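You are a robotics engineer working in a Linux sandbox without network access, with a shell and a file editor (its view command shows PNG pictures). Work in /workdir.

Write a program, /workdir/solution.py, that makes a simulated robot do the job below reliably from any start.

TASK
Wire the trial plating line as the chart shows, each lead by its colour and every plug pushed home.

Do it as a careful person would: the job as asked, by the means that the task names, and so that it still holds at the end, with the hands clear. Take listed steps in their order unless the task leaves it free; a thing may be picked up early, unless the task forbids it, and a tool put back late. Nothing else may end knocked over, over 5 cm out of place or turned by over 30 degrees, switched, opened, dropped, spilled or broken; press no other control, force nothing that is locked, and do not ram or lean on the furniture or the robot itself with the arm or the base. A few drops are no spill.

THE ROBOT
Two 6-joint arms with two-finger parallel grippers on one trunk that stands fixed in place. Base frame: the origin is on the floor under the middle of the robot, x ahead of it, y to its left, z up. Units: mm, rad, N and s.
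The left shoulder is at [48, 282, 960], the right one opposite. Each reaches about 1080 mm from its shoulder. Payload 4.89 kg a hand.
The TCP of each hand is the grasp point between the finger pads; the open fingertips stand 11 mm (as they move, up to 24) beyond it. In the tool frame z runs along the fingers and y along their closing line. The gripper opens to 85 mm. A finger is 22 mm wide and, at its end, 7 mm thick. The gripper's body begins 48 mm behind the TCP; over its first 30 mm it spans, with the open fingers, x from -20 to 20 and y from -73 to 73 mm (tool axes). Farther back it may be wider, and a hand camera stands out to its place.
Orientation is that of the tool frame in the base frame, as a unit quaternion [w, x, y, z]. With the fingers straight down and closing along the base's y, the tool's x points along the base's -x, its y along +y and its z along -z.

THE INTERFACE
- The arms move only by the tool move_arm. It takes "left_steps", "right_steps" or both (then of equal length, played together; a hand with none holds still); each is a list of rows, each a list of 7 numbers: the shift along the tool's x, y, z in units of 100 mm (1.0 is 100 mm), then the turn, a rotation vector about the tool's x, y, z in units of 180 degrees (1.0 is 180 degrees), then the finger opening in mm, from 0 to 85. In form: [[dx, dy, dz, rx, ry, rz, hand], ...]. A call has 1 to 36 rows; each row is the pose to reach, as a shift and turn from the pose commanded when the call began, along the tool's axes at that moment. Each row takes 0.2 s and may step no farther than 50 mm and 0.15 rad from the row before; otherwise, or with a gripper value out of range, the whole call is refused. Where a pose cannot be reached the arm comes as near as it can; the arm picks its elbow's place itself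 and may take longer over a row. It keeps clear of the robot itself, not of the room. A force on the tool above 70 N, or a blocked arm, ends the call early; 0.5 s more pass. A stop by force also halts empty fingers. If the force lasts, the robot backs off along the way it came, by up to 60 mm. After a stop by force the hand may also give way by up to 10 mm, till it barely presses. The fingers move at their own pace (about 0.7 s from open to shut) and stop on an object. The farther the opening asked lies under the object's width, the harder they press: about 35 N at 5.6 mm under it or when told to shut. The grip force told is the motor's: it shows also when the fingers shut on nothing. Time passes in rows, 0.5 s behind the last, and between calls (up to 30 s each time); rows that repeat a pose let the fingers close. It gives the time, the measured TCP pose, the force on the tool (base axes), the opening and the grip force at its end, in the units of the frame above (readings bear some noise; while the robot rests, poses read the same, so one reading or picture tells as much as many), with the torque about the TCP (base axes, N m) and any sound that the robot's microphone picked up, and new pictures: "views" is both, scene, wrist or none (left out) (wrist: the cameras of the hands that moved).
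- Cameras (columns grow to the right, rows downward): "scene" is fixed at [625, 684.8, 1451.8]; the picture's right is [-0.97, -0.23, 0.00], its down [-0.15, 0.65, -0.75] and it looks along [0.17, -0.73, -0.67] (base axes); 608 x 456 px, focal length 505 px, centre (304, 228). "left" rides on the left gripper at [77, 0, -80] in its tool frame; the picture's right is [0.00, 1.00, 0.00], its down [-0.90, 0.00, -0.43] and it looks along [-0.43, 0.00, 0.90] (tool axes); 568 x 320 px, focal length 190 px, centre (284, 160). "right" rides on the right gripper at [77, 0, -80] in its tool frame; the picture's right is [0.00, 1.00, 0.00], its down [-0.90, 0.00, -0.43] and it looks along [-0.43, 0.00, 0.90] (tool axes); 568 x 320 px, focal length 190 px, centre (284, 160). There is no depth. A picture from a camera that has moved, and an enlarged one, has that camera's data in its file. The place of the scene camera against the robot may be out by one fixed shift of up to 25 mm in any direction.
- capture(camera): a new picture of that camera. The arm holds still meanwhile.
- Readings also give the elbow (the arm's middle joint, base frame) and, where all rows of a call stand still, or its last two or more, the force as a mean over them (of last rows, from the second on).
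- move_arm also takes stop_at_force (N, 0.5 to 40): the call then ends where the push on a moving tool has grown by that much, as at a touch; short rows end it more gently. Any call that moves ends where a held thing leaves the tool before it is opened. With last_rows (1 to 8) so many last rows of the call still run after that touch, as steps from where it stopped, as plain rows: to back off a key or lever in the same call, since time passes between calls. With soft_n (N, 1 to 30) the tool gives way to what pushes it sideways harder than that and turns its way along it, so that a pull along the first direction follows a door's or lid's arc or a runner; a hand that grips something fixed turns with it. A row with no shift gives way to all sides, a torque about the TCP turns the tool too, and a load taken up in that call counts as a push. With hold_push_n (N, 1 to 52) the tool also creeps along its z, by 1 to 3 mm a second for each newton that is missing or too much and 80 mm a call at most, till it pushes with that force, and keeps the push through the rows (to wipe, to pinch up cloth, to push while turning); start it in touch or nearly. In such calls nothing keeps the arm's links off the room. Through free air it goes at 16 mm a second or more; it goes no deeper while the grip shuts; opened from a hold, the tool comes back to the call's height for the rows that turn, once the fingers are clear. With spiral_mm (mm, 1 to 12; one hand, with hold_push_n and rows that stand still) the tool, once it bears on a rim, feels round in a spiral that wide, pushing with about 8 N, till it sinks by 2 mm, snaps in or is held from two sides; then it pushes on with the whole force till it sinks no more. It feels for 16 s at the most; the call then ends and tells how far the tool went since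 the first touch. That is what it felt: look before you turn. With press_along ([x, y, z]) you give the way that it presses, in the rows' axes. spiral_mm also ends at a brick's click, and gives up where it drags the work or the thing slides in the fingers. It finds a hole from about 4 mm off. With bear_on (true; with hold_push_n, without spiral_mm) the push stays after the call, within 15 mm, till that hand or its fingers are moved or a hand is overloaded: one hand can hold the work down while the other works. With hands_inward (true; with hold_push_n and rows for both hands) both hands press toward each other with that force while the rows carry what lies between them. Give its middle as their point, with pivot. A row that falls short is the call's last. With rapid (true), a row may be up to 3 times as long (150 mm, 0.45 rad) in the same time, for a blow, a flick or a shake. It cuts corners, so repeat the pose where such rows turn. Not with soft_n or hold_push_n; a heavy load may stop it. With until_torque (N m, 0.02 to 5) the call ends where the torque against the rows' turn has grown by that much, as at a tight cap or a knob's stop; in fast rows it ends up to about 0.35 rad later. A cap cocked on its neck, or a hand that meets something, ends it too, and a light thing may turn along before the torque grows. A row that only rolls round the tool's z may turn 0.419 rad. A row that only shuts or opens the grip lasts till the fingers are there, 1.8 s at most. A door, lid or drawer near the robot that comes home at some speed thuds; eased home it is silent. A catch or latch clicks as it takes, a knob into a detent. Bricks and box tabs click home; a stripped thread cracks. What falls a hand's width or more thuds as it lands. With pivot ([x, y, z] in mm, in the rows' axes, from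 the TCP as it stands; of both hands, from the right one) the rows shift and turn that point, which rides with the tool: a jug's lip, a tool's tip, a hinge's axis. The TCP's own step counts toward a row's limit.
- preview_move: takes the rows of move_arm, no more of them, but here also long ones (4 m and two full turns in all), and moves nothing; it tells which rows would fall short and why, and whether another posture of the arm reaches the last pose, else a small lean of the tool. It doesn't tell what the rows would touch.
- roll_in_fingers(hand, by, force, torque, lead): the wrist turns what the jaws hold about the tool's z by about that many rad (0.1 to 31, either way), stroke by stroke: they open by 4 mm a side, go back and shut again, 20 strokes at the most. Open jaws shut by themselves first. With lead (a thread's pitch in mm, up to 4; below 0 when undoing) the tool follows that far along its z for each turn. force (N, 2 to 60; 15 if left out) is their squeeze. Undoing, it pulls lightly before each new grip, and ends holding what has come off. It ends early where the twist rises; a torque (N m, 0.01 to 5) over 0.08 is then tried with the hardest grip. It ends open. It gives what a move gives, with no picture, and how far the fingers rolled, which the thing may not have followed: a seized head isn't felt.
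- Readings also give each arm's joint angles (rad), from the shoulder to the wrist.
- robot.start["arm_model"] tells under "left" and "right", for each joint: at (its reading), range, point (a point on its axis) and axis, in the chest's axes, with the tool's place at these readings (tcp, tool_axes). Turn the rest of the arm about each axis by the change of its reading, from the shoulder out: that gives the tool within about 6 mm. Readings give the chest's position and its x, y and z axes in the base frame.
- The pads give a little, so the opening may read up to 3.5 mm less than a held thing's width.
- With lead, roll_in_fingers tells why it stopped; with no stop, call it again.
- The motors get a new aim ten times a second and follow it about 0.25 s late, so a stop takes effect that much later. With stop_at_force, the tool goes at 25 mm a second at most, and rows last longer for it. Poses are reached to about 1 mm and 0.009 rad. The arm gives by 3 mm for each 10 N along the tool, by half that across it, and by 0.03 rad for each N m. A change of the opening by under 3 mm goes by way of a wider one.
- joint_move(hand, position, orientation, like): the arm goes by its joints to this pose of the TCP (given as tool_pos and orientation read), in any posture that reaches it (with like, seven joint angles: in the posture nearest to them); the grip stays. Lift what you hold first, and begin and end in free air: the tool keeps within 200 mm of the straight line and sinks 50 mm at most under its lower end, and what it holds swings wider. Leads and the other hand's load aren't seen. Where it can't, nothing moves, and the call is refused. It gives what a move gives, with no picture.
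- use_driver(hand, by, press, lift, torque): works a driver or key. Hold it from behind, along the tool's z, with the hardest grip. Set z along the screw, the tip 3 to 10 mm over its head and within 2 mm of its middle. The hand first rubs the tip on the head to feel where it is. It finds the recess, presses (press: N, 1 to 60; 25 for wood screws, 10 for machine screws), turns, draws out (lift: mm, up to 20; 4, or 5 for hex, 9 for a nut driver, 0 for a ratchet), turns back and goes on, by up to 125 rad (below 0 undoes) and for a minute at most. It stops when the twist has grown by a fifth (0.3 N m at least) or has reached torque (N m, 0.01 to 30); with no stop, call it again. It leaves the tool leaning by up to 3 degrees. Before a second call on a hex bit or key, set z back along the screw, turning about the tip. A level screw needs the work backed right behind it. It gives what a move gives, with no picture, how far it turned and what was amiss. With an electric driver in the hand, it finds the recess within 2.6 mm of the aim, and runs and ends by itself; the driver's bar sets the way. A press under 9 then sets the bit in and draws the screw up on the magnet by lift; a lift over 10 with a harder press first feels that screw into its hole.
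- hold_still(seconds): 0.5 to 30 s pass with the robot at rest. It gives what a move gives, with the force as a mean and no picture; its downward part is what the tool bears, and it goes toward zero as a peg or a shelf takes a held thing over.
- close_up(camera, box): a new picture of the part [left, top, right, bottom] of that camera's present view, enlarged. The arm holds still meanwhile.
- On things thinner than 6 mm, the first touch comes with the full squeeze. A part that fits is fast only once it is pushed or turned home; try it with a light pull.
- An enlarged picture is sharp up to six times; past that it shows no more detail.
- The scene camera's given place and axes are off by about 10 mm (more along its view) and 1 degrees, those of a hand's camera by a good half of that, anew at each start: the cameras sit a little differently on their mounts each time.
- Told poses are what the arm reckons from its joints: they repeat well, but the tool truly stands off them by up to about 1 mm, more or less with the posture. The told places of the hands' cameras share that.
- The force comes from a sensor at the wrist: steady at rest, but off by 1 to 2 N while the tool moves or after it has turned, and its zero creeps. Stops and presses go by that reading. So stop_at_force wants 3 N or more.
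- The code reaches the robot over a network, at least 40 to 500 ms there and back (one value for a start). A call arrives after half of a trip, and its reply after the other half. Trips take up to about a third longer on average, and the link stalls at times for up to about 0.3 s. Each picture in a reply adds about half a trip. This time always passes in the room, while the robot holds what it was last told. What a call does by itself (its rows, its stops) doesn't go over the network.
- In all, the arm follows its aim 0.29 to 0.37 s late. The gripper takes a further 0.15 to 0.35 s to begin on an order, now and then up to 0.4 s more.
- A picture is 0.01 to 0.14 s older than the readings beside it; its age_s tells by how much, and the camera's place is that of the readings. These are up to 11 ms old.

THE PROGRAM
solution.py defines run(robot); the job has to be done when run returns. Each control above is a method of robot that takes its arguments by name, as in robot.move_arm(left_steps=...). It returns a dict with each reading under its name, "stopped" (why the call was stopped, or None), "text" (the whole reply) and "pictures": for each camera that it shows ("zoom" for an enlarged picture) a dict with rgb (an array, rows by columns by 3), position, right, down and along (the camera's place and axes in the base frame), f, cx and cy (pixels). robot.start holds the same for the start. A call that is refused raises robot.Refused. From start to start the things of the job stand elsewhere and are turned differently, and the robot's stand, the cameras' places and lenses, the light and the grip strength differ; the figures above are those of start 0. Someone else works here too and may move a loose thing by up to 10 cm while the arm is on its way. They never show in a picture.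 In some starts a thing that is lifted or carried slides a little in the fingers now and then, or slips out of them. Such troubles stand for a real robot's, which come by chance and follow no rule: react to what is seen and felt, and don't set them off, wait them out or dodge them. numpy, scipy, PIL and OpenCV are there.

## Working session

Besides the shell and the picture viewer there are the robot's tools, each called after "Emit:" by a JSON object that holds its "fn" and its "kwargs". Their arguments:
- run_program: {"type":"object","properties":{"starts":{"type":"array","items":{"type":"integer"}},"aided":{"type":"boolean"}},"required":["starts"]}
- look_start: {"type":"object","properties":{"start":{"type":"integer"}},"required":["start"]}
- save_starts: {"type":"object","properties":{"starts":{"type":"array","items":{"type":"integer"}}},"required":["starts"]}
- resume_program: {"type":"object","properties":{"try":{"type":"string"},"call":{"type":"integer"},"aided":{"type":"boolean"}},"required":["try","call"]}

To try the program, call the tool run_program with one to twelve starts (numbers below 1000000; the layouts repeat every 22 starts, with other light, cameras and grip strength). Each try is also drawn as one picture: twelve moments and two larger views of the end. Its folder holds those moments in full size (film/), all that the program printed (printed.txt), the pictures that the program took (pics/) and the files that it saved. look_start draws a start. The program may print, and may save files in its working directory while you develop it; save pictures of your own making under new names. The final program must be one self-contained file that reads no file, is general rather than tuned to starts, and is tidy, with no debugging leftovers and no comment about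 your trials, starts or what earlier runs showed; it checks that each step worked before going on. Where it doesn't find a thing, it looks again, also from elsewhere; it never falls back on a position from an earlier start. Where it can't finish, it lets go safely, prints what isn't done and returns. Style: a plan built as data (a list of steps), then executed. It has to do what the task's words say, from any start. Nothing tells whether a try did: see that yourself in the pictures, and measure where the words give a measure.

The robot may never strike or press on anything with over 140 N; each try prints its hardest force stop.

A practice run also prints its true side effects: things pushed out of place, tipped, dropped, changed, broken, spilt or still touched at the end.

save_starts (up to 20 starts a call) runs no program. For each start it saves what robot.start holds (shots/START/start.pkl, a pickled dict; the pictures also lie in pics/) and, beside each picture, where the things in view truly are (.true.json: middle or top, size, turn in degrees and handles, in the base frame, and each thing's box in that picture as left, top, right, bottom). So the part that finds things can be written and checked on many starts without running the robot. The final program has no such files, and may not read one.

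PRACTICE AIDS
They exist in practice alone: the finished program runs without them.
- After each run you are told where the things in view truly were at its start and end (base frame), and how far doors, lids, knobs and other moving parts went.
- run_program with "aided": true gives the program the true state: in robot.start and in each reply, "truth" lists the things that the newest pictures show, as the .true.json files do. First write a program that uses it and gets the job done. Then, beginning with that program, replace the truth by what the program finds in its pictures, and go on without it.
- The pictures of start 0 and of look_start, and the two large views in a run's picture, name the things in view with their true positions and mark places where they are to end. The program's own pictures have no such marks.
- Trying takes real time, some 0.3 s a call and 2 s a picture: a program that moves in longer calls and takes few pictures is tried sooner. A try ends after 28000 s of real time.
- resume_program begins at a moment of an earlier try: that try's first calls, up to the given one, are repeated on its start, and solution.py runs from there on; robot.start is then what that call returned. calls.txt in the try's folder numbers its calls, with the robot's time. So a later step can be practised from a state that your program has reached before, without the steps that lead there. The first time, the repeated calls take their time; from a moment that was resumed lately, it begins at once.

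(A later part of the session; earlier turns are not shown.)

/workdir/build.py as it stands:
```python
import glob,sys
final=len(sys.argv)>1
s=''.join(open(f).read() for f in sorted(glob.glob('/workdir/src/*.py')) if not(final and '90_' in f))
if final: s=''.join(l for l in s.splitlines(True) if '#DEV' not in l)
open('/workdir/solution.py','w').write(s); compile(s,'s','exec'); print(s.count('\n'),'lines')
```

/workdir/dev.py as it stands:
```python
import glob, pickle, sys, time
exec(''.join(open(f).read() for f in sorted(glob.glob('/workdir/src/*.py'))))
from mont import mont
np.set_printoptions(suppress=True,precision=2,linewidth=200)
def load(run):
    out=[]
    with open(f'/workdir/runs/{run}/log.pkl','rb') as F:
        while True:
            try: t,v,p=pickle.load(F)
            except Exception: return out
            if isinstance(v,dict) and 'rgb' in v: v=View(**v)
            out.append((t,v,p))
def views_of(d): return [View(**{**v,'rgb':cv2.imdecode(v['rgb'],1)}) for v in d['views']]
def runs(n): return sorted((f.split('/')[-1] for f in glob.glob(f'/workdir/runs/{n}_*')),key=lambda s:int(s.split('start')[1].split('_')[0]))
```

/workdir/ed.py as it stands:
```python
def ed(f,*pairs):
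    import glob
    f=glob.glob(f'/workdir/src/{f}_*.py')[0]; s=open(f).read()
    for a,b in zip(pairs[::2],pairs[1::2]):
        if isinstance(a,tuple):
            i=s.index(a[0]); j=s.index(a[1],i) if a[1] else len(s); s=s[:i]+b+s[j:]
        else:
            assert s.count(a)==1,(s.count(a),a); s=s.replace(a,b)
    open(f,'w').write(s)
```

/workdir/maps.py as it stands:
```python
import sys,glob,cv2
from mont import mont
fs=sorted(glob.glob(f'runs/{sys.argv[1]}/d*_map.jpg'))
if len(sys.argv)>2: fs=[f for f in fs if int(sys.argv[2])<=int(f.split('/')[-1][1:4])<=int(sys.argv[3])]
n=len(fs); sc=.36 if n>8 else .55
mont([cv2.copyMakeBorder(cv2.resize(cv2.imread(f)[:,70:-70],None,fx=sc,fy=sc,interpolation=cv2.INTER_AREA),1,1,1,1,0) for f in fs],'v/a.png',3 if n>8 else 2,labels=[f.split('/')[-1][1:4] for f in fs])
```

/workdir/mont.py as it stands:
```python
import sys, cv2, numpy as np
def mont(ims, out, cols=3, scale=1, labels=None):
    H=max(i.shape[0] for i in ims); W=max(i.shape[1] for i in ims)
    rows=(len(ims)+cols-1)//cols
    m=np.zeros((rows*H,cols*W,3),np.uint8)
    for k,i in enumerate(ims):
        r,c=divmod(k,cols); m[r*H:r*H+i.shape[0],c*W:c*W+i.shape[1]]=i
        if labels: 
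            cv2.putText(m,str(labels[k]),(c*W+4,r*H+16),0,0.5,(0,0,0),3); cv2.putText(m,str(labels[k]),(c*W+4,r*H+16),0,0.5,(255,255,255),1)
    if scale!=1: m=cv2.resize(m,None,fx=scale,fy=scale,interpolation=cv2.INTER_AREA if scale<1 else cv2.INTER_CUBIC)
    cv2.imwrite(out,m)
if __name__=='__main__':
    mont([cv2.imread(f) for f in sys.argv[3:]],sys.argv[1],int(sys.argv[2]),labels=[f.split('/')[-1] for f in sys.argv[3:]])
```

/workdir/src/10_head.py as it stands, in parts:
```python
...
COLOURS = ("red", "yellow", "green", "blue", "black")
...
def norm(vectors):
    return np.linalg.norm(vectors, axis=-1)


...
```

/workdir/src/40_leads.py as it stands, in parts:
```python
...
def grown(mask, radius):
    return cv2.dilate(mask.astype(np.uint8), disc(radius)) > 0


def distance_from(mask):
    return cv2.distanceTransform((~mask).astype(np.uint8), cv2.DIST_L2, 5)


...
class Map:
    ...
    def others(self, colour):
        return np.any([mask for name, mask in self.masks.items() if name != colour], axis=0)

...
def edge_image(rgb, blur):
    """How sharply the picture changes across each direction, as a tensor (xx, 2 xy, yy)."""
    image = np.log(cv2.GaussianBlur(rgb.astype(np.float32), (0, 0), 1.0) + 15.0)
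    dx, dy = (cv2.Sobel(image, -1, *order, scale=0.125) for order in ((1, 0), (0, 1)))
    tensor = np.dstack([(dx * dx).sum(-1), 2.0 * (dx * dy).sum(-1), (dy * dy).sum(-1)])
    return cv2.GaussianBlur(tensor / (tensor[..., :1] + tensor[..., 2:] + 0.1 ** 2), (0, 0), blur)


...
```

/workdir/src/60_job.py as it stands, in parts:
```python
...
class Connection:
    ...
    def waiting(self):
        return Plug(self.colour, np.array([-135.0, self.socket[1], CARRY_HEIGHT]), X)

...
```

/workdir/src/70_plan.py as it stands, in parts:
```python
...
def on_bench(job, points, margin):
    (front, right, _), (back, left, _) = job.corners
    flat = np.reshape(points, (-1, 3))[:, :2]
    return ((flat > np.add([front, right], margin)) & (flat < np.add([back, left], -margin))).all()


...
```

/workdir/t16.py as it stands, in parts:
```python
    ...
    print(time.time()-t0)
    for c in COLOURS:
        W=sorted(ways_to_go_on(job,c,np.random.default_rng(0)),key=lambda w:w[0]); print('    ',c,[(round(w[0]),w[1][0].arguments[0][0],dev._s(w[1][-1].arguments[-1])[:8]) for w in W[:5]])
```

```bash
cd /workdir && export OPENBLAS_NUM_THREADS=1 && python3 - <<'E'
from ed import ed
ed(40,'''(*COLOURS, "wood", "edges")}''','''(*COLOURS, "wood", "front", "end")}''',
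'''            masks["edges"] = edge_image(view.rgb, 1.0)[..., 2] > 0.05
''','''            masks["end"], _, masks["front"] = np.moveaxis(edge_image(view.rgb, 1.0) > 0.05, -1, 0)
''',
'''        self.wood, self.edges = self.masks.pop("wood"), self.masks.pop("edges")
''','''        self.wood, self.front_edges, self.end_edges = map(self.masks.pop, ("wood", "front", "end"))
''',
("        share = self.wood[-280","        middle = np.searchsorted"),
'''        edges = grown(self.end_edges & ~grown(self.others(None), 6), 3)
        wood, edges = (layer[-280:, 1:-1].mean(0) for layer in (self.wood, edges | ~self.wood))
        beyond = np.flatnonzero(np.r_[True, (wood < 0.08) | (edges > 0.9), True])
''',"len(share) // 2","len(wood) // 2","self.edges[:-150","self.front_edges[:-150",
"        spots = self.plane[grown(distance_from(~own) > 3.0, 5) & (distance_from(~(own | others)) > 4.2)]\n",
'''        spots = self.plane[grown(distance_from(~own) > 3.0, 5) & (distance_from(~(own | others)) > 4.2)
                           & (cv2.blur(np.float32(self.wood), (61, 61)) > 0.2)]
''')
ed(10,"from scipy.ndimage import median_filter\n","")
ed(70,"on_bench(job, curve[-6:], 45.0):","on_bench(job, curve[-6:], 50.0) and curve[-6:, 0].max() < -90.0:",
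"+ 0.04 * norm(landed.centre - partner.waiting.centre), curve","+ 0.04 * norm(landed.centre - partner.waiting.centre) + 0.1 * abs(landed.centre[0] + 190.0)\n                            + 0.1 * abs(abs(landed.yaw) - 80.0), curve")
ed(50,"[*range(-220, -39, 10), *range(40, 221, 10)]","[*range(-180, -39, 10), *range(40, 181, 10)]")
E
python3 build.py; sed -i 's/^    for c in COLOURS:/    for c in ():/' t16.py; python3 t16.py | grep -E "007|lay_" | cut -c1-140
cat > lg.sh <<'E'
grep -v -E "options|survey |inspect |\] touch" runs/$1/log.txt | sed -e 's/; the commanded.*//' | cut -c1-${2:-150}
E
```

```text
1455 lines
007_start1 (array([-307., -632.,    6.], dtype=float32), array([ -1., 591.,   6.], dtype=float32)) [2, 2, 2, 2, 2] {'left': array([-0.3,  0.
   lay_lead left <red [-191.42  -36.61    6.5 ] yaw -100.0 pitch 0.0>
007_start2 (array([-308., -632.,    6.], dtype=float32), array([ -1., 590.,   6.], dtype=float32)) [2, 2, 2, 2, 2] 
   lay_lead left <yellow [-193.5   489.36    6.5 ] yaw 80.0 pitch 0.0>
007_start7 (array([-307., -630.,    6.], dtype=float32), array([ -1., 542.,   6.], dtype=float32)) [2, 2, 2, 2, 2] 
   lay_lead right <green [-193.5  -484.36    6.5 ] yaw -80.0 pitch 0.0>
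007_start12 (array([-307., -632.,    6.], dtype=float32), array([ -1., 590.,   6.], dtype=float32)) [2, 2, 2, 2, 2] 
   lay_lead right <green [-193.5  -484.36    6.5 ] yaw -80.0 pitch 0.0>
007_start14 (array([-308., -632.,    6.], dtype=float32), array([ -1., 591.,   6.], dtype=float32)) [2, 1, 1, 2, 2] 
   lay_lead right <red [-193.5   301.36    6.5 ] yaw 80.0 pitch 0.0>
007_start19 (array([-309., -632.,    6.], dtype=float32), array([ -1., 591.,   6.], dtype=float32)) [2, 2, 2, 2, 2] 
   lay_lead right <green [-170.37 -519.03    6.5 ] yaw -50.0 pitch 0.0>
```

Emit:
{"fn": "run_program", "kwargs": {"starts": [0,14], "aided": true}}

```text
start 0: the program ran to its end; ended at 716 s after 335 calls; force stops 0; side effects: yellow lead is still touched; picture: runs/009_start0/film.png
truly, at the start (base frame, mm): red lead middle [669.0, -86.0, 743.0]; red plug middle [803.0, -49.0, 746.0], turned -100.0 degrees; red plug middle [782.0, -167.0, 746.0], turned -100.0 degrees; yellow lead middle [680.0, 81.0, 744.0]; yellow plug middle [821.0, 110.0, 746.0], turned -97.0 degrees; yellow plug middle [784.0, -4.0, 746.0], turned -107.0 degrees; blue lead middle [592.0, -386.0, 738.0]; blue plug middle [704.0, -305.0, 746.0], turned -80.0 degrees; blue plug middle [726.0, -421.0, 746.0], turned -80.0 degrees; green lead middle [743.0, 277.0, 743.0]; green plug middle [858.0, 355.0, 746.0], turned -81.0 degrees; green plug middle [876.0, 236.0, 746.0], turned -81.0 degrees; black lead middle [692.0, 133.0, 743.0]; black plug middle [824.0, 178.0, 746.0], turned -97.0 degrees; black plug middle [810.0, 59.0, 746.0], turned -97.0 degrees
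truly, at the end (base frame, mm): red lead middle [790.0, 132.0, 789.0]; red plug middle [893.0, -5.0, 785.0], turned 90.0 degrees; red plug middle [893.0, 277.0, 785.0], turned -90.0 degrees; yellow lead middle [765.0, 271.0, 790.0]; yellow plug middle [893.0, 185.0, 785.0], turned -94.0 degrees; yellow plug middle [891.0, 332.0, 785.0], turned 92.0 degrees; blue lead middle [797.0, -33.0, 781.0]; blue plug middle [893.0, -192.0, 785.0], turned -90.0 degrees; blue plug middle [893.0, 117.0, 785.0], turned 90.0 degrees; green lead middle [657.0, 369.0, 743.0]; green plug middle [782.0, 463.0, 747.0], turned -79.0 degrees; green plug middle [772.0, 255.0, 747.0], turned -111.0 degrees; black lead middle [692.0, 133.0, 743.0]; black plug middle [824.0, 178.0, 746.0], turned -97.0 degrees; black plug middle [810.0, 59.0, 746.0], turned -97.0 degrees
The chart, from left to right: yellow, red, yellow, blue, red, black, blue, green, green, black
draw_cable: the green cable doesn't lie free where it was seen
pick_up: the fingers have no room beside the black plug
draw_cable: the lead caught or slipped (stopped in row 6 (left hand): the force on the tool changed by as much as was asked; the commanded pose now lies on the row's line, as far along as the tool got)
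Stopped: a cable hangs on the left hand
Not done: black plug in socket 6 from the left; green plug in socket 8 from the left; green plug in socket 9 from the left; black plug in socket 10 from the left

start 14: the program ran to its end; ended at 1260 s after 652 calls; force stops 0; side effects: none; picture: runs/009_start14/film.png
truly, at the start (base frame, mm): red lead middle [604.0, -205.0, 742.0]; red plug middle [719.0, -128.0, 746.0], turned -82.0 degrees; red plug middle [737.0, -246.0, 746.0], turned -86.0 degrees; yellow lead middle [777.0, 57.0, 743.0]; yellow plug middle [916.0, 59.0, 746.0], turned -115.0 degrees; yellow plug middle [865.0, -51.0, 746.0], turned -114.0 degrees; blue lead middle [643.0, -239.0, 743.0]; blue plug middle [776.0, -198.0, 746.0], turned -98.0 degrees; blue plug middle [758.0, -316.0, 746.0], turned -99.0 degrees; green lead middle [766.0, 410.0, 743.0]; green plug middle [905.0, 401.0, 746.0], turned -119.0 degrees; green plug middle [846.0, 296.0, 746.0], turned -119.0 degrees; black lead middle [699.0, 123.0, 744.0]; black plug middle [816.0, 202.0, 746.0], turned -81.0 degrees; black plug middle [830.0, 84.0, 747.0], turned -80.0 degrees
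truly, at the end (base frame, mm): red lead middle [789.0, 142.0, 762.0]; red plug middle [893.0, 277.0, 785.0], turned -90.0 degrees; red plug middle [892.0, -5.0, 785.0], turned -91.0 degrees; yellow lead middle [772.0, 256.0, 772.0]; yellow plug middle [893.0, 183.0, 785.0], turned 90.0 degrees; yellow plug middle [893.0, 333.0, 785.0], turned -90.0 degrees; blue lead middle [798.0, -36.0, 762.0]; blue plug middle [893.0, 117.0, 785.0], turned -90.0 degrees; blue plug middle [893.0, -192.0, 785.0], turned -90.0 degrees; green lead middle [770.0, -304.0, 765.0]; green plug middle [893.0, -357.0, 785.0], turned 90.0 degrees; green plug middle [893.0, -258.0, 785.0], turned 90.0 degrees; black lead middle [812.0, -247.0, 764.0]; black plug middle [893.0, -75.0, 785.0], turned -90.0 degrees; black plug middle [893.0, -423.0, 785.0], turned -90.0 degrees
The chart, from left to right: yellow, red, yellow, blue, red, black, blue, green, green, black
lift_lead: the lead caught or slipped (stopped in row 24 (left hand): the force on the tool changed by as much as was asked; the commanded pose now lies on the row's line, as far along as the tool got)
lift_lead: the lead caught or slipped (stopped in row 25 (right hand): the force on the tool changed by as much as was asked; the commanded pose now lies on the row's line, as far along as the tool got)
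draw_cable: the left hand fell short of its place
draw_cable: the lead caught or slipped (stopped in row 6 (left hand): the force on the tool changed by as much as was asked; the commanded pose now lies on the row's line, as far along as the tool got)
draw_cable: the left hand fell short of its place
draw_cable: the left hand fell short of its place
draw_cable: the yellow cable doesn't lie free where it was seen
draw_cable: the left hand fell short of its place
draw_cable: the lead caught or slipped (stopped in row 7 (left hand): the force on the tool changed by as much as was asked; the commanded pose now lies on the row's line, as far along as the tool got)
carry: the lead caught or slipped (stopped in row 12 (left hand): the force on the tool changed by as much as was asked; the commanded pose now lies on the row's line, as far along as the tool got)
All ten plugs are home.
```

```bash
cd /workdir; sh lg.sh 009_start0 | head -60; python3 maps.py 009_start0
```

```text
[0] look_around 0
[28] locate_sockets 0
[43] study_chart 0
[63] MAP d001_map [-308. -618.  590.] - - - - - - - - - -
[63] pick_up left <yellow [-87. 149.   6.] yaw -10.0 pitch 0.0>
[74]  fit d002_pick <yellow [-85.9 149.8   6.3] yaw -6.8 pitch 0.6> 0.78
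[85] lift_lead left <yellow [-100.1   24.6  561.7] yaw -30.2 pitch 60.0>
[106]  truth [-110.5   32.2  540.4] [(array([-97.9,  25.7, 564.2]), 150), (array([-127.9,   33.7,  101.2]), 3)]
[106]  truth [-110.5   32.2  540.4] [(array([-97.9,  24.7, 564.2]), 150), (array([-127.9,   33.7,  101.2]), 3)]
[106]  truth [-110.5   32.2  540.4] [(array([-97.9,  25.7, 564.2]), 150), (array([-127.9,   33.7,  101.2]), 3)]
[106]  truth [-110.5   32.2  540.4] [(array([-97.9,  25.7, 564.2]), 150), (array([-127.9,   33.7,  101.2]), 3)]
[106] lay_lead left <yellow [-193.5  488.9    6.5] yaw 80.0 pitch 0.0>
[115]  truth [-187.2  518.3  532. ] [(array([-172.9,  519.7,  555.2]), 150)]
[115]  truth [-187.2  518.3  532. ] [(array([-172.9,  519.7,  555.2]), 150)]
[115]  truth [-187.2  518.3  532. ] [(array([-172.9,  519.7,  555.2]), 150)]
[128] plug_in left yellow3
[128]  fit d003_held <yellow [-133.6  222.4   58. ] yaw -0.6 pitch 0.8> 0.71
[128]  held [ 0.5 -0.7 -0.4] 1.09 -0.63 12.70
[136]  touch x [ 4.6 -0.  -0.4]
[142]  push it sank and bears again,  snap [7.8, -0.1, -0.2]
[142]  depth [18.7 -0.2  0.2]
[149]  fit d004_measure3 <yellow [-14.8 222.9  45.6] yaw -0.3 pitch -0.2> 0.73
[159] MAP d005_map [-308. -594.  590.] - - 0.7 - - - - - - -
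[159] pick_up left <yellow [-217.  474.    6.] yaw 70.0 pitch 0.0>
[170]  fit d006_pick <yellow [-216.1  475.1    7.2] yaw 70.8 pitch 0.1> 0.78
[181] carry left <yellow [-135.   372.6   58. ] yaw 0.0 pitch 0.0>
[190] plug_in left yellow1
[190]  fit d007_held <yellow [-133.9  372.    57.2] yaw 0.4 pitch 0.1> 0.77
[190]  held [ 1.   0.1 -0.6] 0.34 0.76 12.70
[199]  touch x [ 9.8 -0.  -0. ]
[203]  push it sank and bears again,  snap [7.3, 0.2, 0.5]
[203]  depth [18.2  0.2  0.6]
[210]  fit d008_measure1 <yellow [-15.  372.9  45.7] yaw -0.1 pitch 0.1> 0.71
[219] MAP d009_map [-308. -617.  590.] 1.2 - 0.3 - - - - - - -
[219] pick_up left <red [-128. -126.    6.] yaw -10.0 pitch 0.0>
[233]  fit d010_pick <red [-125.9 -127.5    7.2] yaw -10.3 pitch -0.0> 0.77
[244] lift_lead left <red [-81.6 -17.2 561.7] yaw -32.0 pitch 60.0>
[267]  truth [-93.7 -11.2 540.6] [(array([-102.9,    3.7,  101.2]), 3), (array([-81.9, -18.3, 564.2]), 150)]
[267]  truth [-93.7 -11.2 540.6] [(array([-102.9,    3.7,  101.2]), 3), (array([-81.9, -18.3, 564.2]), 150)]
[267]  truth [-93.7 -11.2 540.6] [(array([-102.9,    3.7,  101.2]), 3), (array([-81.9, -18.3, 564.2]), 150)]
[267]  truth [-93.7 -11.2 540.6] [(array([-102.9,    3.7,  101.2]), 3), (array([-81.9, -18.3, 564.2]), 150)]
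[267] lay_lead left <red [-184.     2.7    6.5] yaw -90.0 pitch 0.0>
[274]  truth [-183.7  -27.3  530.3] [(array([-174.9,   -8.3,   92.2]), 6), (array([-171.9,  -35.3,  553.2]), 150)]
[274]  truth [-183.7  -27.3  530.3] [(array([-180.9,   -9.3,   91.2]), 5), (array([-171.9,  -35.3,  553.2]), 150)]
[274]  truth [-183.7  -27.3  530.3] [(array([-184.9,   -9.3,   91.2]), 4), (array([-171.9,  -35.3,  553.2]), 150)]
[287] plug_in left red2
[287]  fit d011_held <red [-132.9  317.3   58.4] yaw 0.0 pitch 0.5> 0.71
[287]  held [ 0.6 -0.1 -0.5] 0.38 0.07 12.70
[296]  touch x [10.4 -0.1 -0. ]
[300]  push it sank and bears again,  snap [7.6, -0.1, -0.2]
[300]  depth [18.8 -0.2 -0.3]
[308]  fit d012_measure2 <red [-14.8 316.8  45.6] yaw 0.2 pitch 0.0> 0.66
[318] MAP d013_map [-308. -623.  590.] 1.5 0.5 0.0 - - - - - - -
[318] pick_up left <red [-194.   24.    6.] yaw -75.0 pitch 0.0>
[329]  fit d014_pick <red [-193.2   22.5    6.7] yaw -72.8 pitch -0.0> 0.76
[340] carry left <red [-135.    35.1   58. ] yaw 0.0 pitch 0.0>
[345] plug_in left red5
[345]  fit d015_held <red [-134.8   35.    57.3] yaw -0.8 pitch 0.8> 0.63
[345]  held [ 0.5 -0.1 -0.8] 0.66 -0.45 12.70
[354]  touch x [ 7.3 -0.3  0.5]
```

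View /workdir/v/a.png

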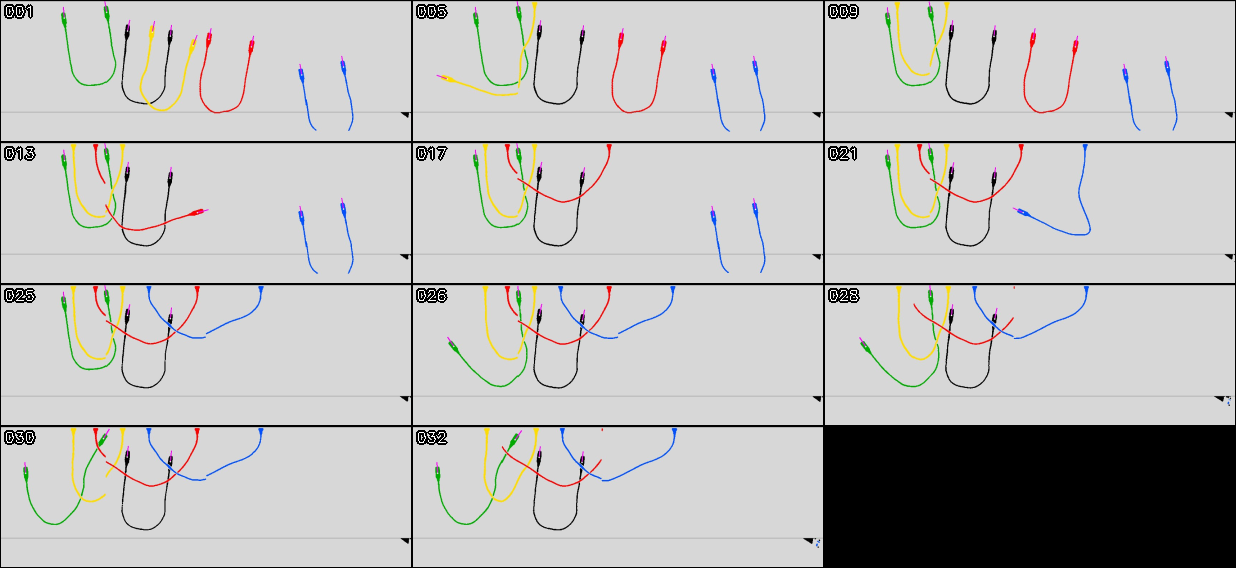

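```bash
cd /workdir && grep -E -B2 "TROUBLE" runs/009_start14/log.txt | grep -v options | cut -c1-130; grep -h -E " push|press_on" runs/009_*/log.txt | grep -v snap; grep -h press_on runs/009_*/log.txt; tail -5 runs/009_start0/log.txt | cut -c1-150;  python3 maps.py 009_start14
```

```text
[540] touch [ 0.6 -0.2  0.7]
[545] lift_lead left <green [-37.5 440.1 561.7] yaw -1.2 pitch 60.0>
[589] TROUBLE the lead caught or slipped (stopped in row 24 (left hand): the force on the tool changed by as much as was asked; th
--
[696] touch [ 0.6 -0.3 -0.8]
[702] lift_lead right <green [-238.7  161.5  561.7] yaw 42.0 pitch 60.0>
[749] TROUBLE the lead caught or slipped (stopped in row 25 (right hand): the force on the tool changed by as much as was asked; t
--
[909] draw_cable left <yellow [-95.6  14.9   6. ] yaw -25.0 pitch 0.0> [-38.3 -32.1   0. ]
[915] TROUBLE the left hand fell short of its place
--
[931] touch [0.6 0.5 0.6]
[934]  pinch 3.30
[943] TROUBLE the lead caught or slipped (stopped in row 6 (left hand): the force on the tool changed by as much as was asked; the
--
[957] draw_cable left <yellow [-111.7   37.2    6. ] yaw -27.5 pitch 0.0> [-150.4  -54.7    0. ]
[962] TROUBLE the left hand fell short of its place
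--
[969] draw_cable left <yellow [-110.7   37.2    6. ] yaw -32.5 pitch 0.0> [-150.4   54.7    0. ]
[974] TROUBLE the left hand fell short of its place
--
[981] draw_cable left <yellow [-91.6 148.3   6. ] yaw -30.5 pitch 0.0> [-80.  138.6   0. ]
[986]  near d050_near
[986] TROUBLE the yellow cable doesn't lie free where it was seen
--
[993] draw_cable left <yellow [-111.7   37.2    6. ] yaw -30.0 pitch 0.0> [-150.4  -54.7    0. ]
[998] TROUBLE the left hand fell short of its place
--
[1016] touch [-0.1  0.2  0.6]
[1019]  pinch 3.50
[1030] TROUBLE the lead caught or slipped (stopped in row 7 (left hand): the force on the tool changed by as much as was asked; th
--
[1169] touch [ 0.  -0.1  0.4]
[1175] carry left <yellow [-135.   223.3   58. ] yaw 0.0 pitch 0.0>
[1187] TROUBLE the lead caught or slipped (stopped in row 12 (left hand): the force on the tool changed by as much as was asked; t
[659] options {'green': np.float64(0.0), 'black': np.float64(0.0)} (np.float64(90.0), 'green')
[659] draw_cable left <green [-104.3  327.5    6. ] yaw -27.5 pitch 0.0> [-120.    0.    0.]
[675] touch [ 0.1 -0.9  0.4]
[679]  pinch 3.20
[685] TROUBLE the lead caught or slipped (stopped in row 6 (left hand): the force on the tool changed by as much as was asked; the commanded pose now 
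```

View /workdir/v/a.png

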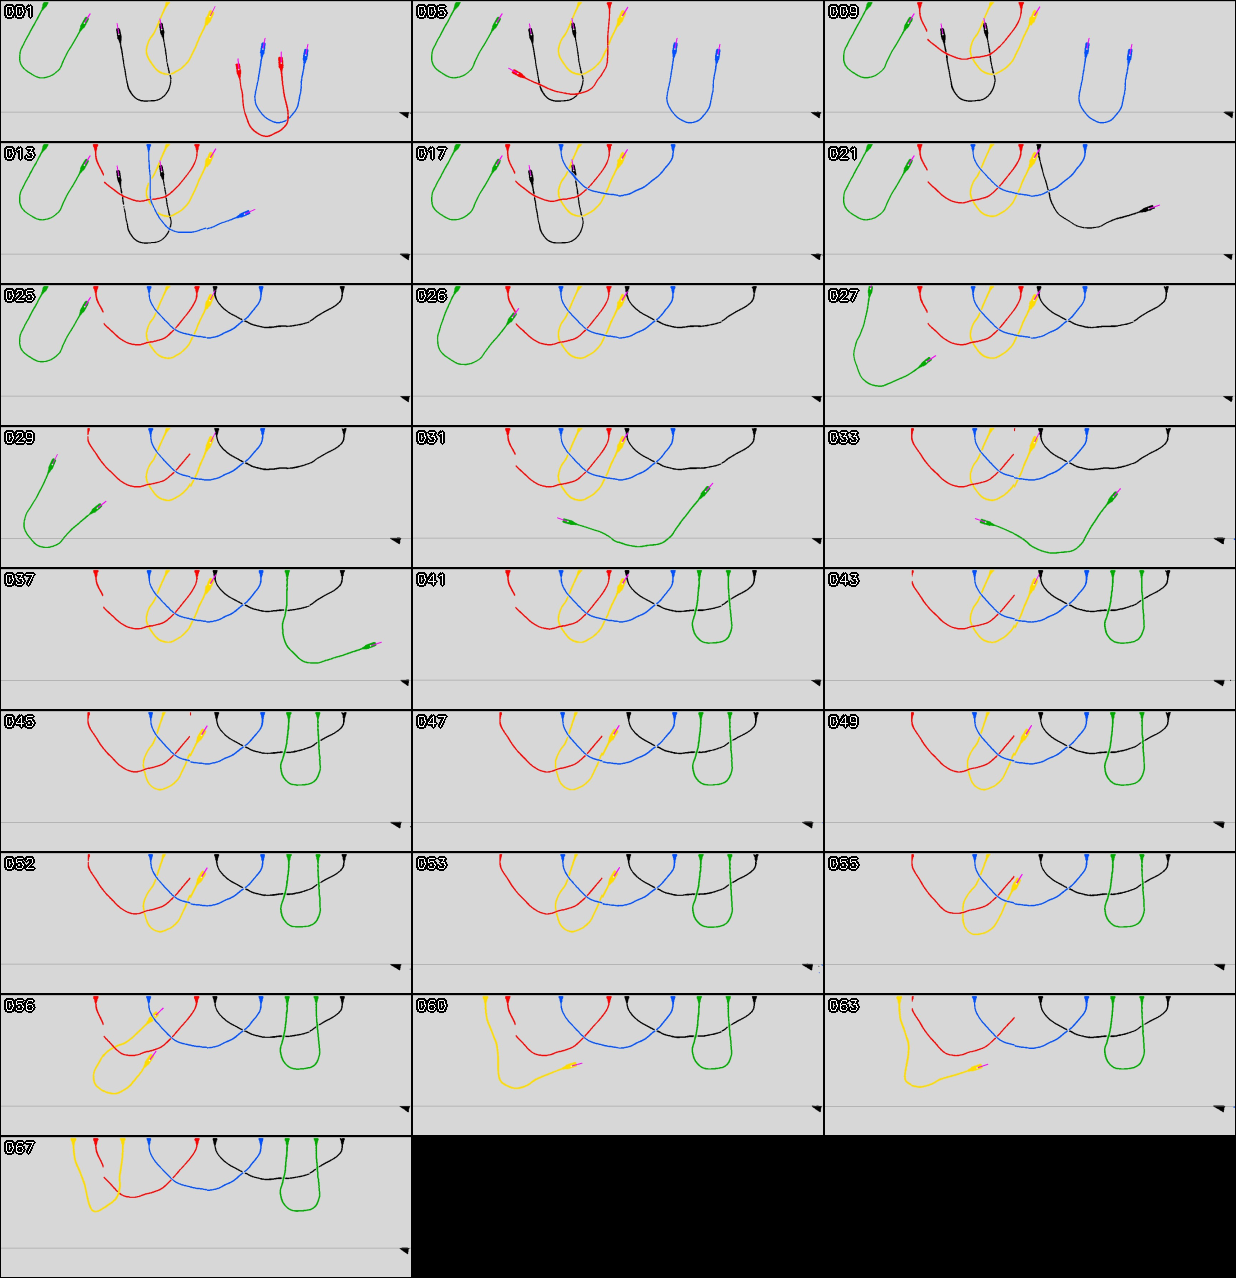

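```bash
cd /workdir && ls && wc -l src/*.py && cat src/10_head.py src/20_rig.py
```

```text
base.py
build.py
cal007.pkl
dev.py
ed.py
fits.pkl
kin.py
lg.sh
maps.py
mont.py
pics
runs
shots
solution.py
src
src_v1
start0
t1.py
t10.py
t11.py
t12.py
t13.py
t14.py
t15.py
t16.py
t2.py
t2b.py
t3.py
t4.py
t5.py
t6.py
t7.py
t7b.py
t8.py
t9.py
v
  162 src/10_head.py
  107 src/20_rig.py
  148 src/30_bench.py
  260 src/40_leads.py
   89 src/50_hand.py
  345 src/60_job.py
  295 src/70_plan.py
   49 src/90_dev.py
 1455 total
"""Wire the trial plating line as its chart shows.

The hand cameras are calibrated, the row of sockets is found and the chart is read. From these
a plan of steps is built, one for each plug, and executed. A plug is found, picked up, measured
in the fingers, lined up with its socket and pushed till it snaps home.

Lengths are in mm, angles in degrees. Once the sockets are found, places are in the bench frame:
x points into the instruments' fronts (0 on them), y to the left, z up from the bench top.
"""
import itertools
from collections import Counter
from dataclasses import dataclass, replace

import cv2
import numpy as np
from scipy.optimize import least_squares
from scipy.spatial.transform import Rotation

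cv2.setNumThreads(1)

SIDE = {"left": 1, "right": -1}
OTHER = {"left": "right", "right": "left"}
COLOURS = ("red", "yellow", "green", "blue", "black")
X, Y, Z = np.eye(3)

# A plug along its axis, from the middle of its body, and the lead that joins two plugs.
PIN_TIP, BODY_HALF, CONE_END = 31.0, 15.0, -25.0
BODY_RADIUS, CABLE_RADIUS = 6.5, 2.0
PLUG_PARTS = (((15.0, 1.8), (29.3, 1.8), (30.8, 1.1)),   # pin, as (place along, radius)
              ((-14.2, 6.5), (11.7, 6.5), (15.0, 5.2)),  # body
              ((-25.0, 2.9), (-15.0, 4.6)),              # cone
              ((-33.0, 2.0), (-25.0, 2.0)))              # the start of the cable
CABLE_LENGTH = 420.0
# The sockets.
SOCKET_COUNT, SOCKET_HEIGHT, RING_RADIUS, HOLE_RADIUS = 10, 45.0, 10.0, 2.7
INSTRUMENT_HEIGHT = 180.0
# The hand. It leans back by TILT, so that its body stays clear of the instruments.
CAMERA_IN_TOOL = np.array([77.0, 0.0, -80.0])
CAMERA_AXIS = np.array([-0.43, 0.0, 0.903])
TILT = 20.0
FINGERTIP = 24.0
PLUG_IN_HAND = np.array([9.0, 0.0, -20.5])
HAND_BOXES = (((0, 0, -12), (11, 22, 36)), ((0, 0, -50), (20, 70, 30)),   # (middle, half sizes)
              ((0, 0, -120), (42, 55, 40)), ((77, 0, -90), (26, 45, 22)))
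WIDE, AJAR, SHUT = 85.0, 22.0, 0.0
# The left arm, from the chest: its first axis, upper arm and forearm together, and the wrist.
ARM_BASE = np.array([60.0, 420.0, 0.0])
ARM_LENGTH, WRIST_ASIDE, WRIST_LINK, HAND_LENGTH = 817.0, 134.0, 100.0, 242.0
# The height at which a plug is brought to its socket, and that at which its lead hangs free.
CARRY_HEIGHT, HANGING_HEIGHT = 58.0, 540.0
# A pull of this many newtons means that a cable has caught.
CAUGHT = 6.0
# The first looks of the left hand, as (aside, distance, yaw, tilt, spin), and a picture's middle.
LOOKS = ((220, 450, 0, 10, 0), (150, 340, -35, 15, 0), (200, 380, -15, 20, 40),
         (200, 320, 0, -5, 0), (240, 340, 10, 18, -40), (330, 340, 25, 15, 0))
MIDDLE = (142, 60, 426, 220)
ATTEMPTS = 20


class Trouble(Exception):
    """A step did not work."""


class Stuck(Exception):
    """Going on would do harm."""


# ------------------------------------------------------------------------------------ geometry

def turn(axis, degrees):
    return Rotation.from_rotvec(np.radians(degrees) * np.asarray(axis, float)).as_matrix()


def heading(yaw):
    angle = np.radians(yaw)
    return np.stack([np.cos(angle), np.sin(angle), np.zeros_like(angle)], -1)


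def yaw_of(vector):
    return np.degrees(np.arctan2(vector[1], vector[0]))


def wrap(degrees):
    return (degrees + 180.0) % 360.0 - 180.0


def norm(vectors):
    return np.linalg.norm(vectors, axis=-1)


def unit(vectors):
    return vectors / np.maximum(norm(vectors), 1e-9)[..., None]


def swing(start, end):
    """The turn from one pose to another, as a rotation vector."""
    return Rotation.from_matrix(end[1] @ start[1].T).as_rotvec(degrees=True)


def between(start, end, share):
    return start[0] + share * (end[0] - start[0]), turn(swing(start, end), share) @ start[1]


def tool_axes(yaw, tilt):
    """Fingers down and swung toward the heading by tilt, the camera behind them."""
    return turn(Z, yaw) @ turn(Y, 180.0 - tilt)


def camera_at(place, axes):
    """The tool pose that has its camera at this place."""
    return np.asarray(place, float) - axes @ CAMERA_IN_TOOL, axes


def looking_at(target, distance, yaw, tilt, spin=0.0):
    """The tool pose whose camera looks at the target from this far."""
    axes = tool_axes(yaw, tilt) @ turn(CAMERA_AXIS, spin)
    return camera_at(target - distance * (axes @ CAMERA_AXIS), axes)


def box_around(centre, half_sizes):
    return centre + np.array(list(itertools.product((-1.0, 1.0), repeat=3))) * half_sizes


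def grid(origin, down, across, rows, columns):
    """The points of a plane, as the pixels of a picture of it."""
    return (np.asarray(origin, np.float32)
            + np.arange(rows, dtype=np.float32)[:, None, None] * np.asarray(down, np.float32)
            + np.arange(columns, dtype=np.float32)[None, :, None] * np.asarray(across, np.float32))


def sample(image, pixels):
    pixels = np.ascontiguousarray(pixels, np.float32)
    return cv2.remap(image, pixels, None, cv2.INTER_LINEAR, borderMode=cv2.BORDER_REPLICATE)


@dataclass
class View:
    """A picture with its camera; the columns of axes are its right, down and along."""
    hand: str
    rgb: np.ndarray
    place: np.ndarray
    axes: np.ndarray
    f: float
    centre: np.ndarray

    def pixels(self, points):
        local = (points - self.place) @ self.axes
        return self.centre + self.f * local[..., :2] / np.maximum(local[..., 2:], 1.0)

    def rays(self, pixels):
        flat = (pixels - self.centre) / self.f
        return unit(np.concatenate([flat, np.ones_like(flat[..., :1])], -1) @ self.axes.T)

    def shows(self, pixels):
        return ((pixels >= 0) & (pixels <= np.array(self.rgb.shape[1::-1]) - 1)).all(-1)

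    def corrected(self, mount):
        """With the camera's mounting error (a shift and a turn in its own axes) taken out."""
        return replace(self, place=self.place + self.axes @ mount[:3],
                       axes=self.axes @ turn(mount[3:], 1.0))


# ----------------------------------------------------------------------------------- the robot

class Rig:
    """Moves the arms and takes pictures, in the bench frame."""

    def __init__(self, robot):
        self.robot = robot
        self.state = robot.start
        self.origin, self.axes = np.zeros(3), np.eye(3)
        self.mount = {hand: np.zeros(6) for hand in SIDE}
        self.opening = {hand: WIDE for hand in SIDE}
        self.lens = {hand: robot.start["pictures"][hand] for hand in SIDE}
        self.told_offset = {hand: camera_at(self.lens[hand]["position"], self.pose(hand)[1])[0]
                            - self.pose(hand)[0] for hand in SIDE}

    def pose(self, hand):
        w, x, y, z = self.state[hand + "_orientation"]
        return (self.axes.T @ (self.state[hand + "_tool_pos"] - self.origin),
                self.axes.T @ Rotation.from_quat([x, y, z, w]).as_matrix())

    def gap(self, hand):
        return self.state[hand + "_finger_gap"]

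    def force(self, hand):
        return self.axes.T @ self.state[hand + "_ft_force"]

    def heard(self, sound):
        return sound in str(self.state.get("heard", ""))

    def shoulder(self, hand):
        place = self.robot.start["chest position"] + ARM_BASE * [1, SIDE[hand], 1]
        return self.axes.T @ (place - self.origin)

    def reaches(self, hand, pose):
        """Whether the arm gets its tool to this pose with some length to spare."""
        along = pose[1][:, 2]
        wrist = pose[0] - HAND_LENGTH * along - self.shoulder(hand)
        yaw = yaw_of(wrist) + SIDE[hand] * np.degrees(np.arcsin(WRIST_ASIDE / norm(wrist[:2])))
        link = WRIST_LINK * unit(np.cross(along, heading(yaw + 90.0)))
        return np.hypot((wrist - link) @ heading(yaw), wrist[2] - link[2]) < ARM_LENGTH - 15.0

    def play(self, rows, **options):
        self.state = self.robot.move_arm(
            **{hand + "_steps": np.array(steps, float).tolist() for hand, steps in rows.items()},
            **options)
        return self.state["stopped"]

    def move(self, ways, step=45.0, **options):
        """Takes each hand through its list of poses. Gives why it was stopped, or None."""
        paths = {}
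        for hand, way in ways.items():
            paths[hand] = path = []
            for start, end in zip([self.pose(hand), *way], way):
                count = int(np.ceil(max(norm(end[0] - start[0]) / step, norm(swing(start, end)) / 7.5, 1)))
                path += [between(start, end, k / count) for k in range(1, count + 1)]
        length = max(map(len, paths.values()))
        for part in np.array_split(np.arange(length), -(-length // 36)):
            rows = {}
            for hand, path in paths.items():
                here, axes = self.pose(hand)
                rows[hand] = [[*(axes.T @ (place - here) / 100.0),
                               *(Rotation.from_matrix(axes.T @ aim).as_rotvec() / np.pi),
                               self.opening[hand]]
                              for place, aim in (path[min(k, len(path) - 1)] for k in part)]
            if self.play(rows, **options):
                break
        return self.state["stopped"]

    def go(self, ways, step=45.0, slack=6.0):
        """A move that nothing should stop."""
        stopped = self.move(ways, step)
        if stopped:
            raise Trouble(stopped)
        for hand, way in ways.items():
            if norm(self.pose(hand)[0] - way[-1][0]) > slack:
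                raise Trouble(f"the {hand} hand fell short of its place")

    def grip(self, hand, opening):
        self.opening[hand] = opening
        self.play({hand: [[0, 0, 0, 0, 0, 0, opening]]})

    def picture(self, hand, box=None):
        """A picture from a hand's camera, or the enlarged part of it within the box."""
        if box is None:
            shot = self.robot.capture(camera=hand)["pictures"][hand]
        else:
            shot = self.robot.close_up(camera=hand, box=[int(v) for v in box])["pictures"]["zoom"]
        axes = Rotation.from_matrix(np.c_[shot["right"], shot["down"], shot["along"]]).as_matrix()
        place = shot["position"] - self.told_offset[hand] - self.origin
        view = View(hand, np.asarray(shot["rgb"], np.uint8), self.axes.T @ place, self.axes.T @ axes,
                    shot["f"], np.array([shot["cx"], shot["cy"]]) - 0.5)
        return view.corrected(self.mount[hand])

    def picture_of(self, hand, points):
        """An enlarged picture that just holds these points."""
        place, axes = self.pose(hand)
        lens = self.lens[hand]
        camera = View(hand, lens["rgb"], place + axes @ CAMERA_IN_TOOL,
                      axes @ np.c_[Y, np.cross(CAMERA_AXIS, Y), CAMERA_AXIS],
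                      lens["f"], np.array([lens["cx"], lens["cy"]])).corrected(self.mount[hand])
        whole = np.array(camera.rgb.shape[1::-1])
        pixels = np.clip(camera.pixels(np.asarray(points, float)), 0, whole)
        size = whole * np.clip((np.ptp(pixels, axis=0) / whole).max(), 1 / 6, 1)
        corner = np.clip((pixels.min(0) + pixels.max(0) - size) / 2, 0, whole - size)
        return self.picture(hand, np.round([*corner, *(corner + size)]))
```

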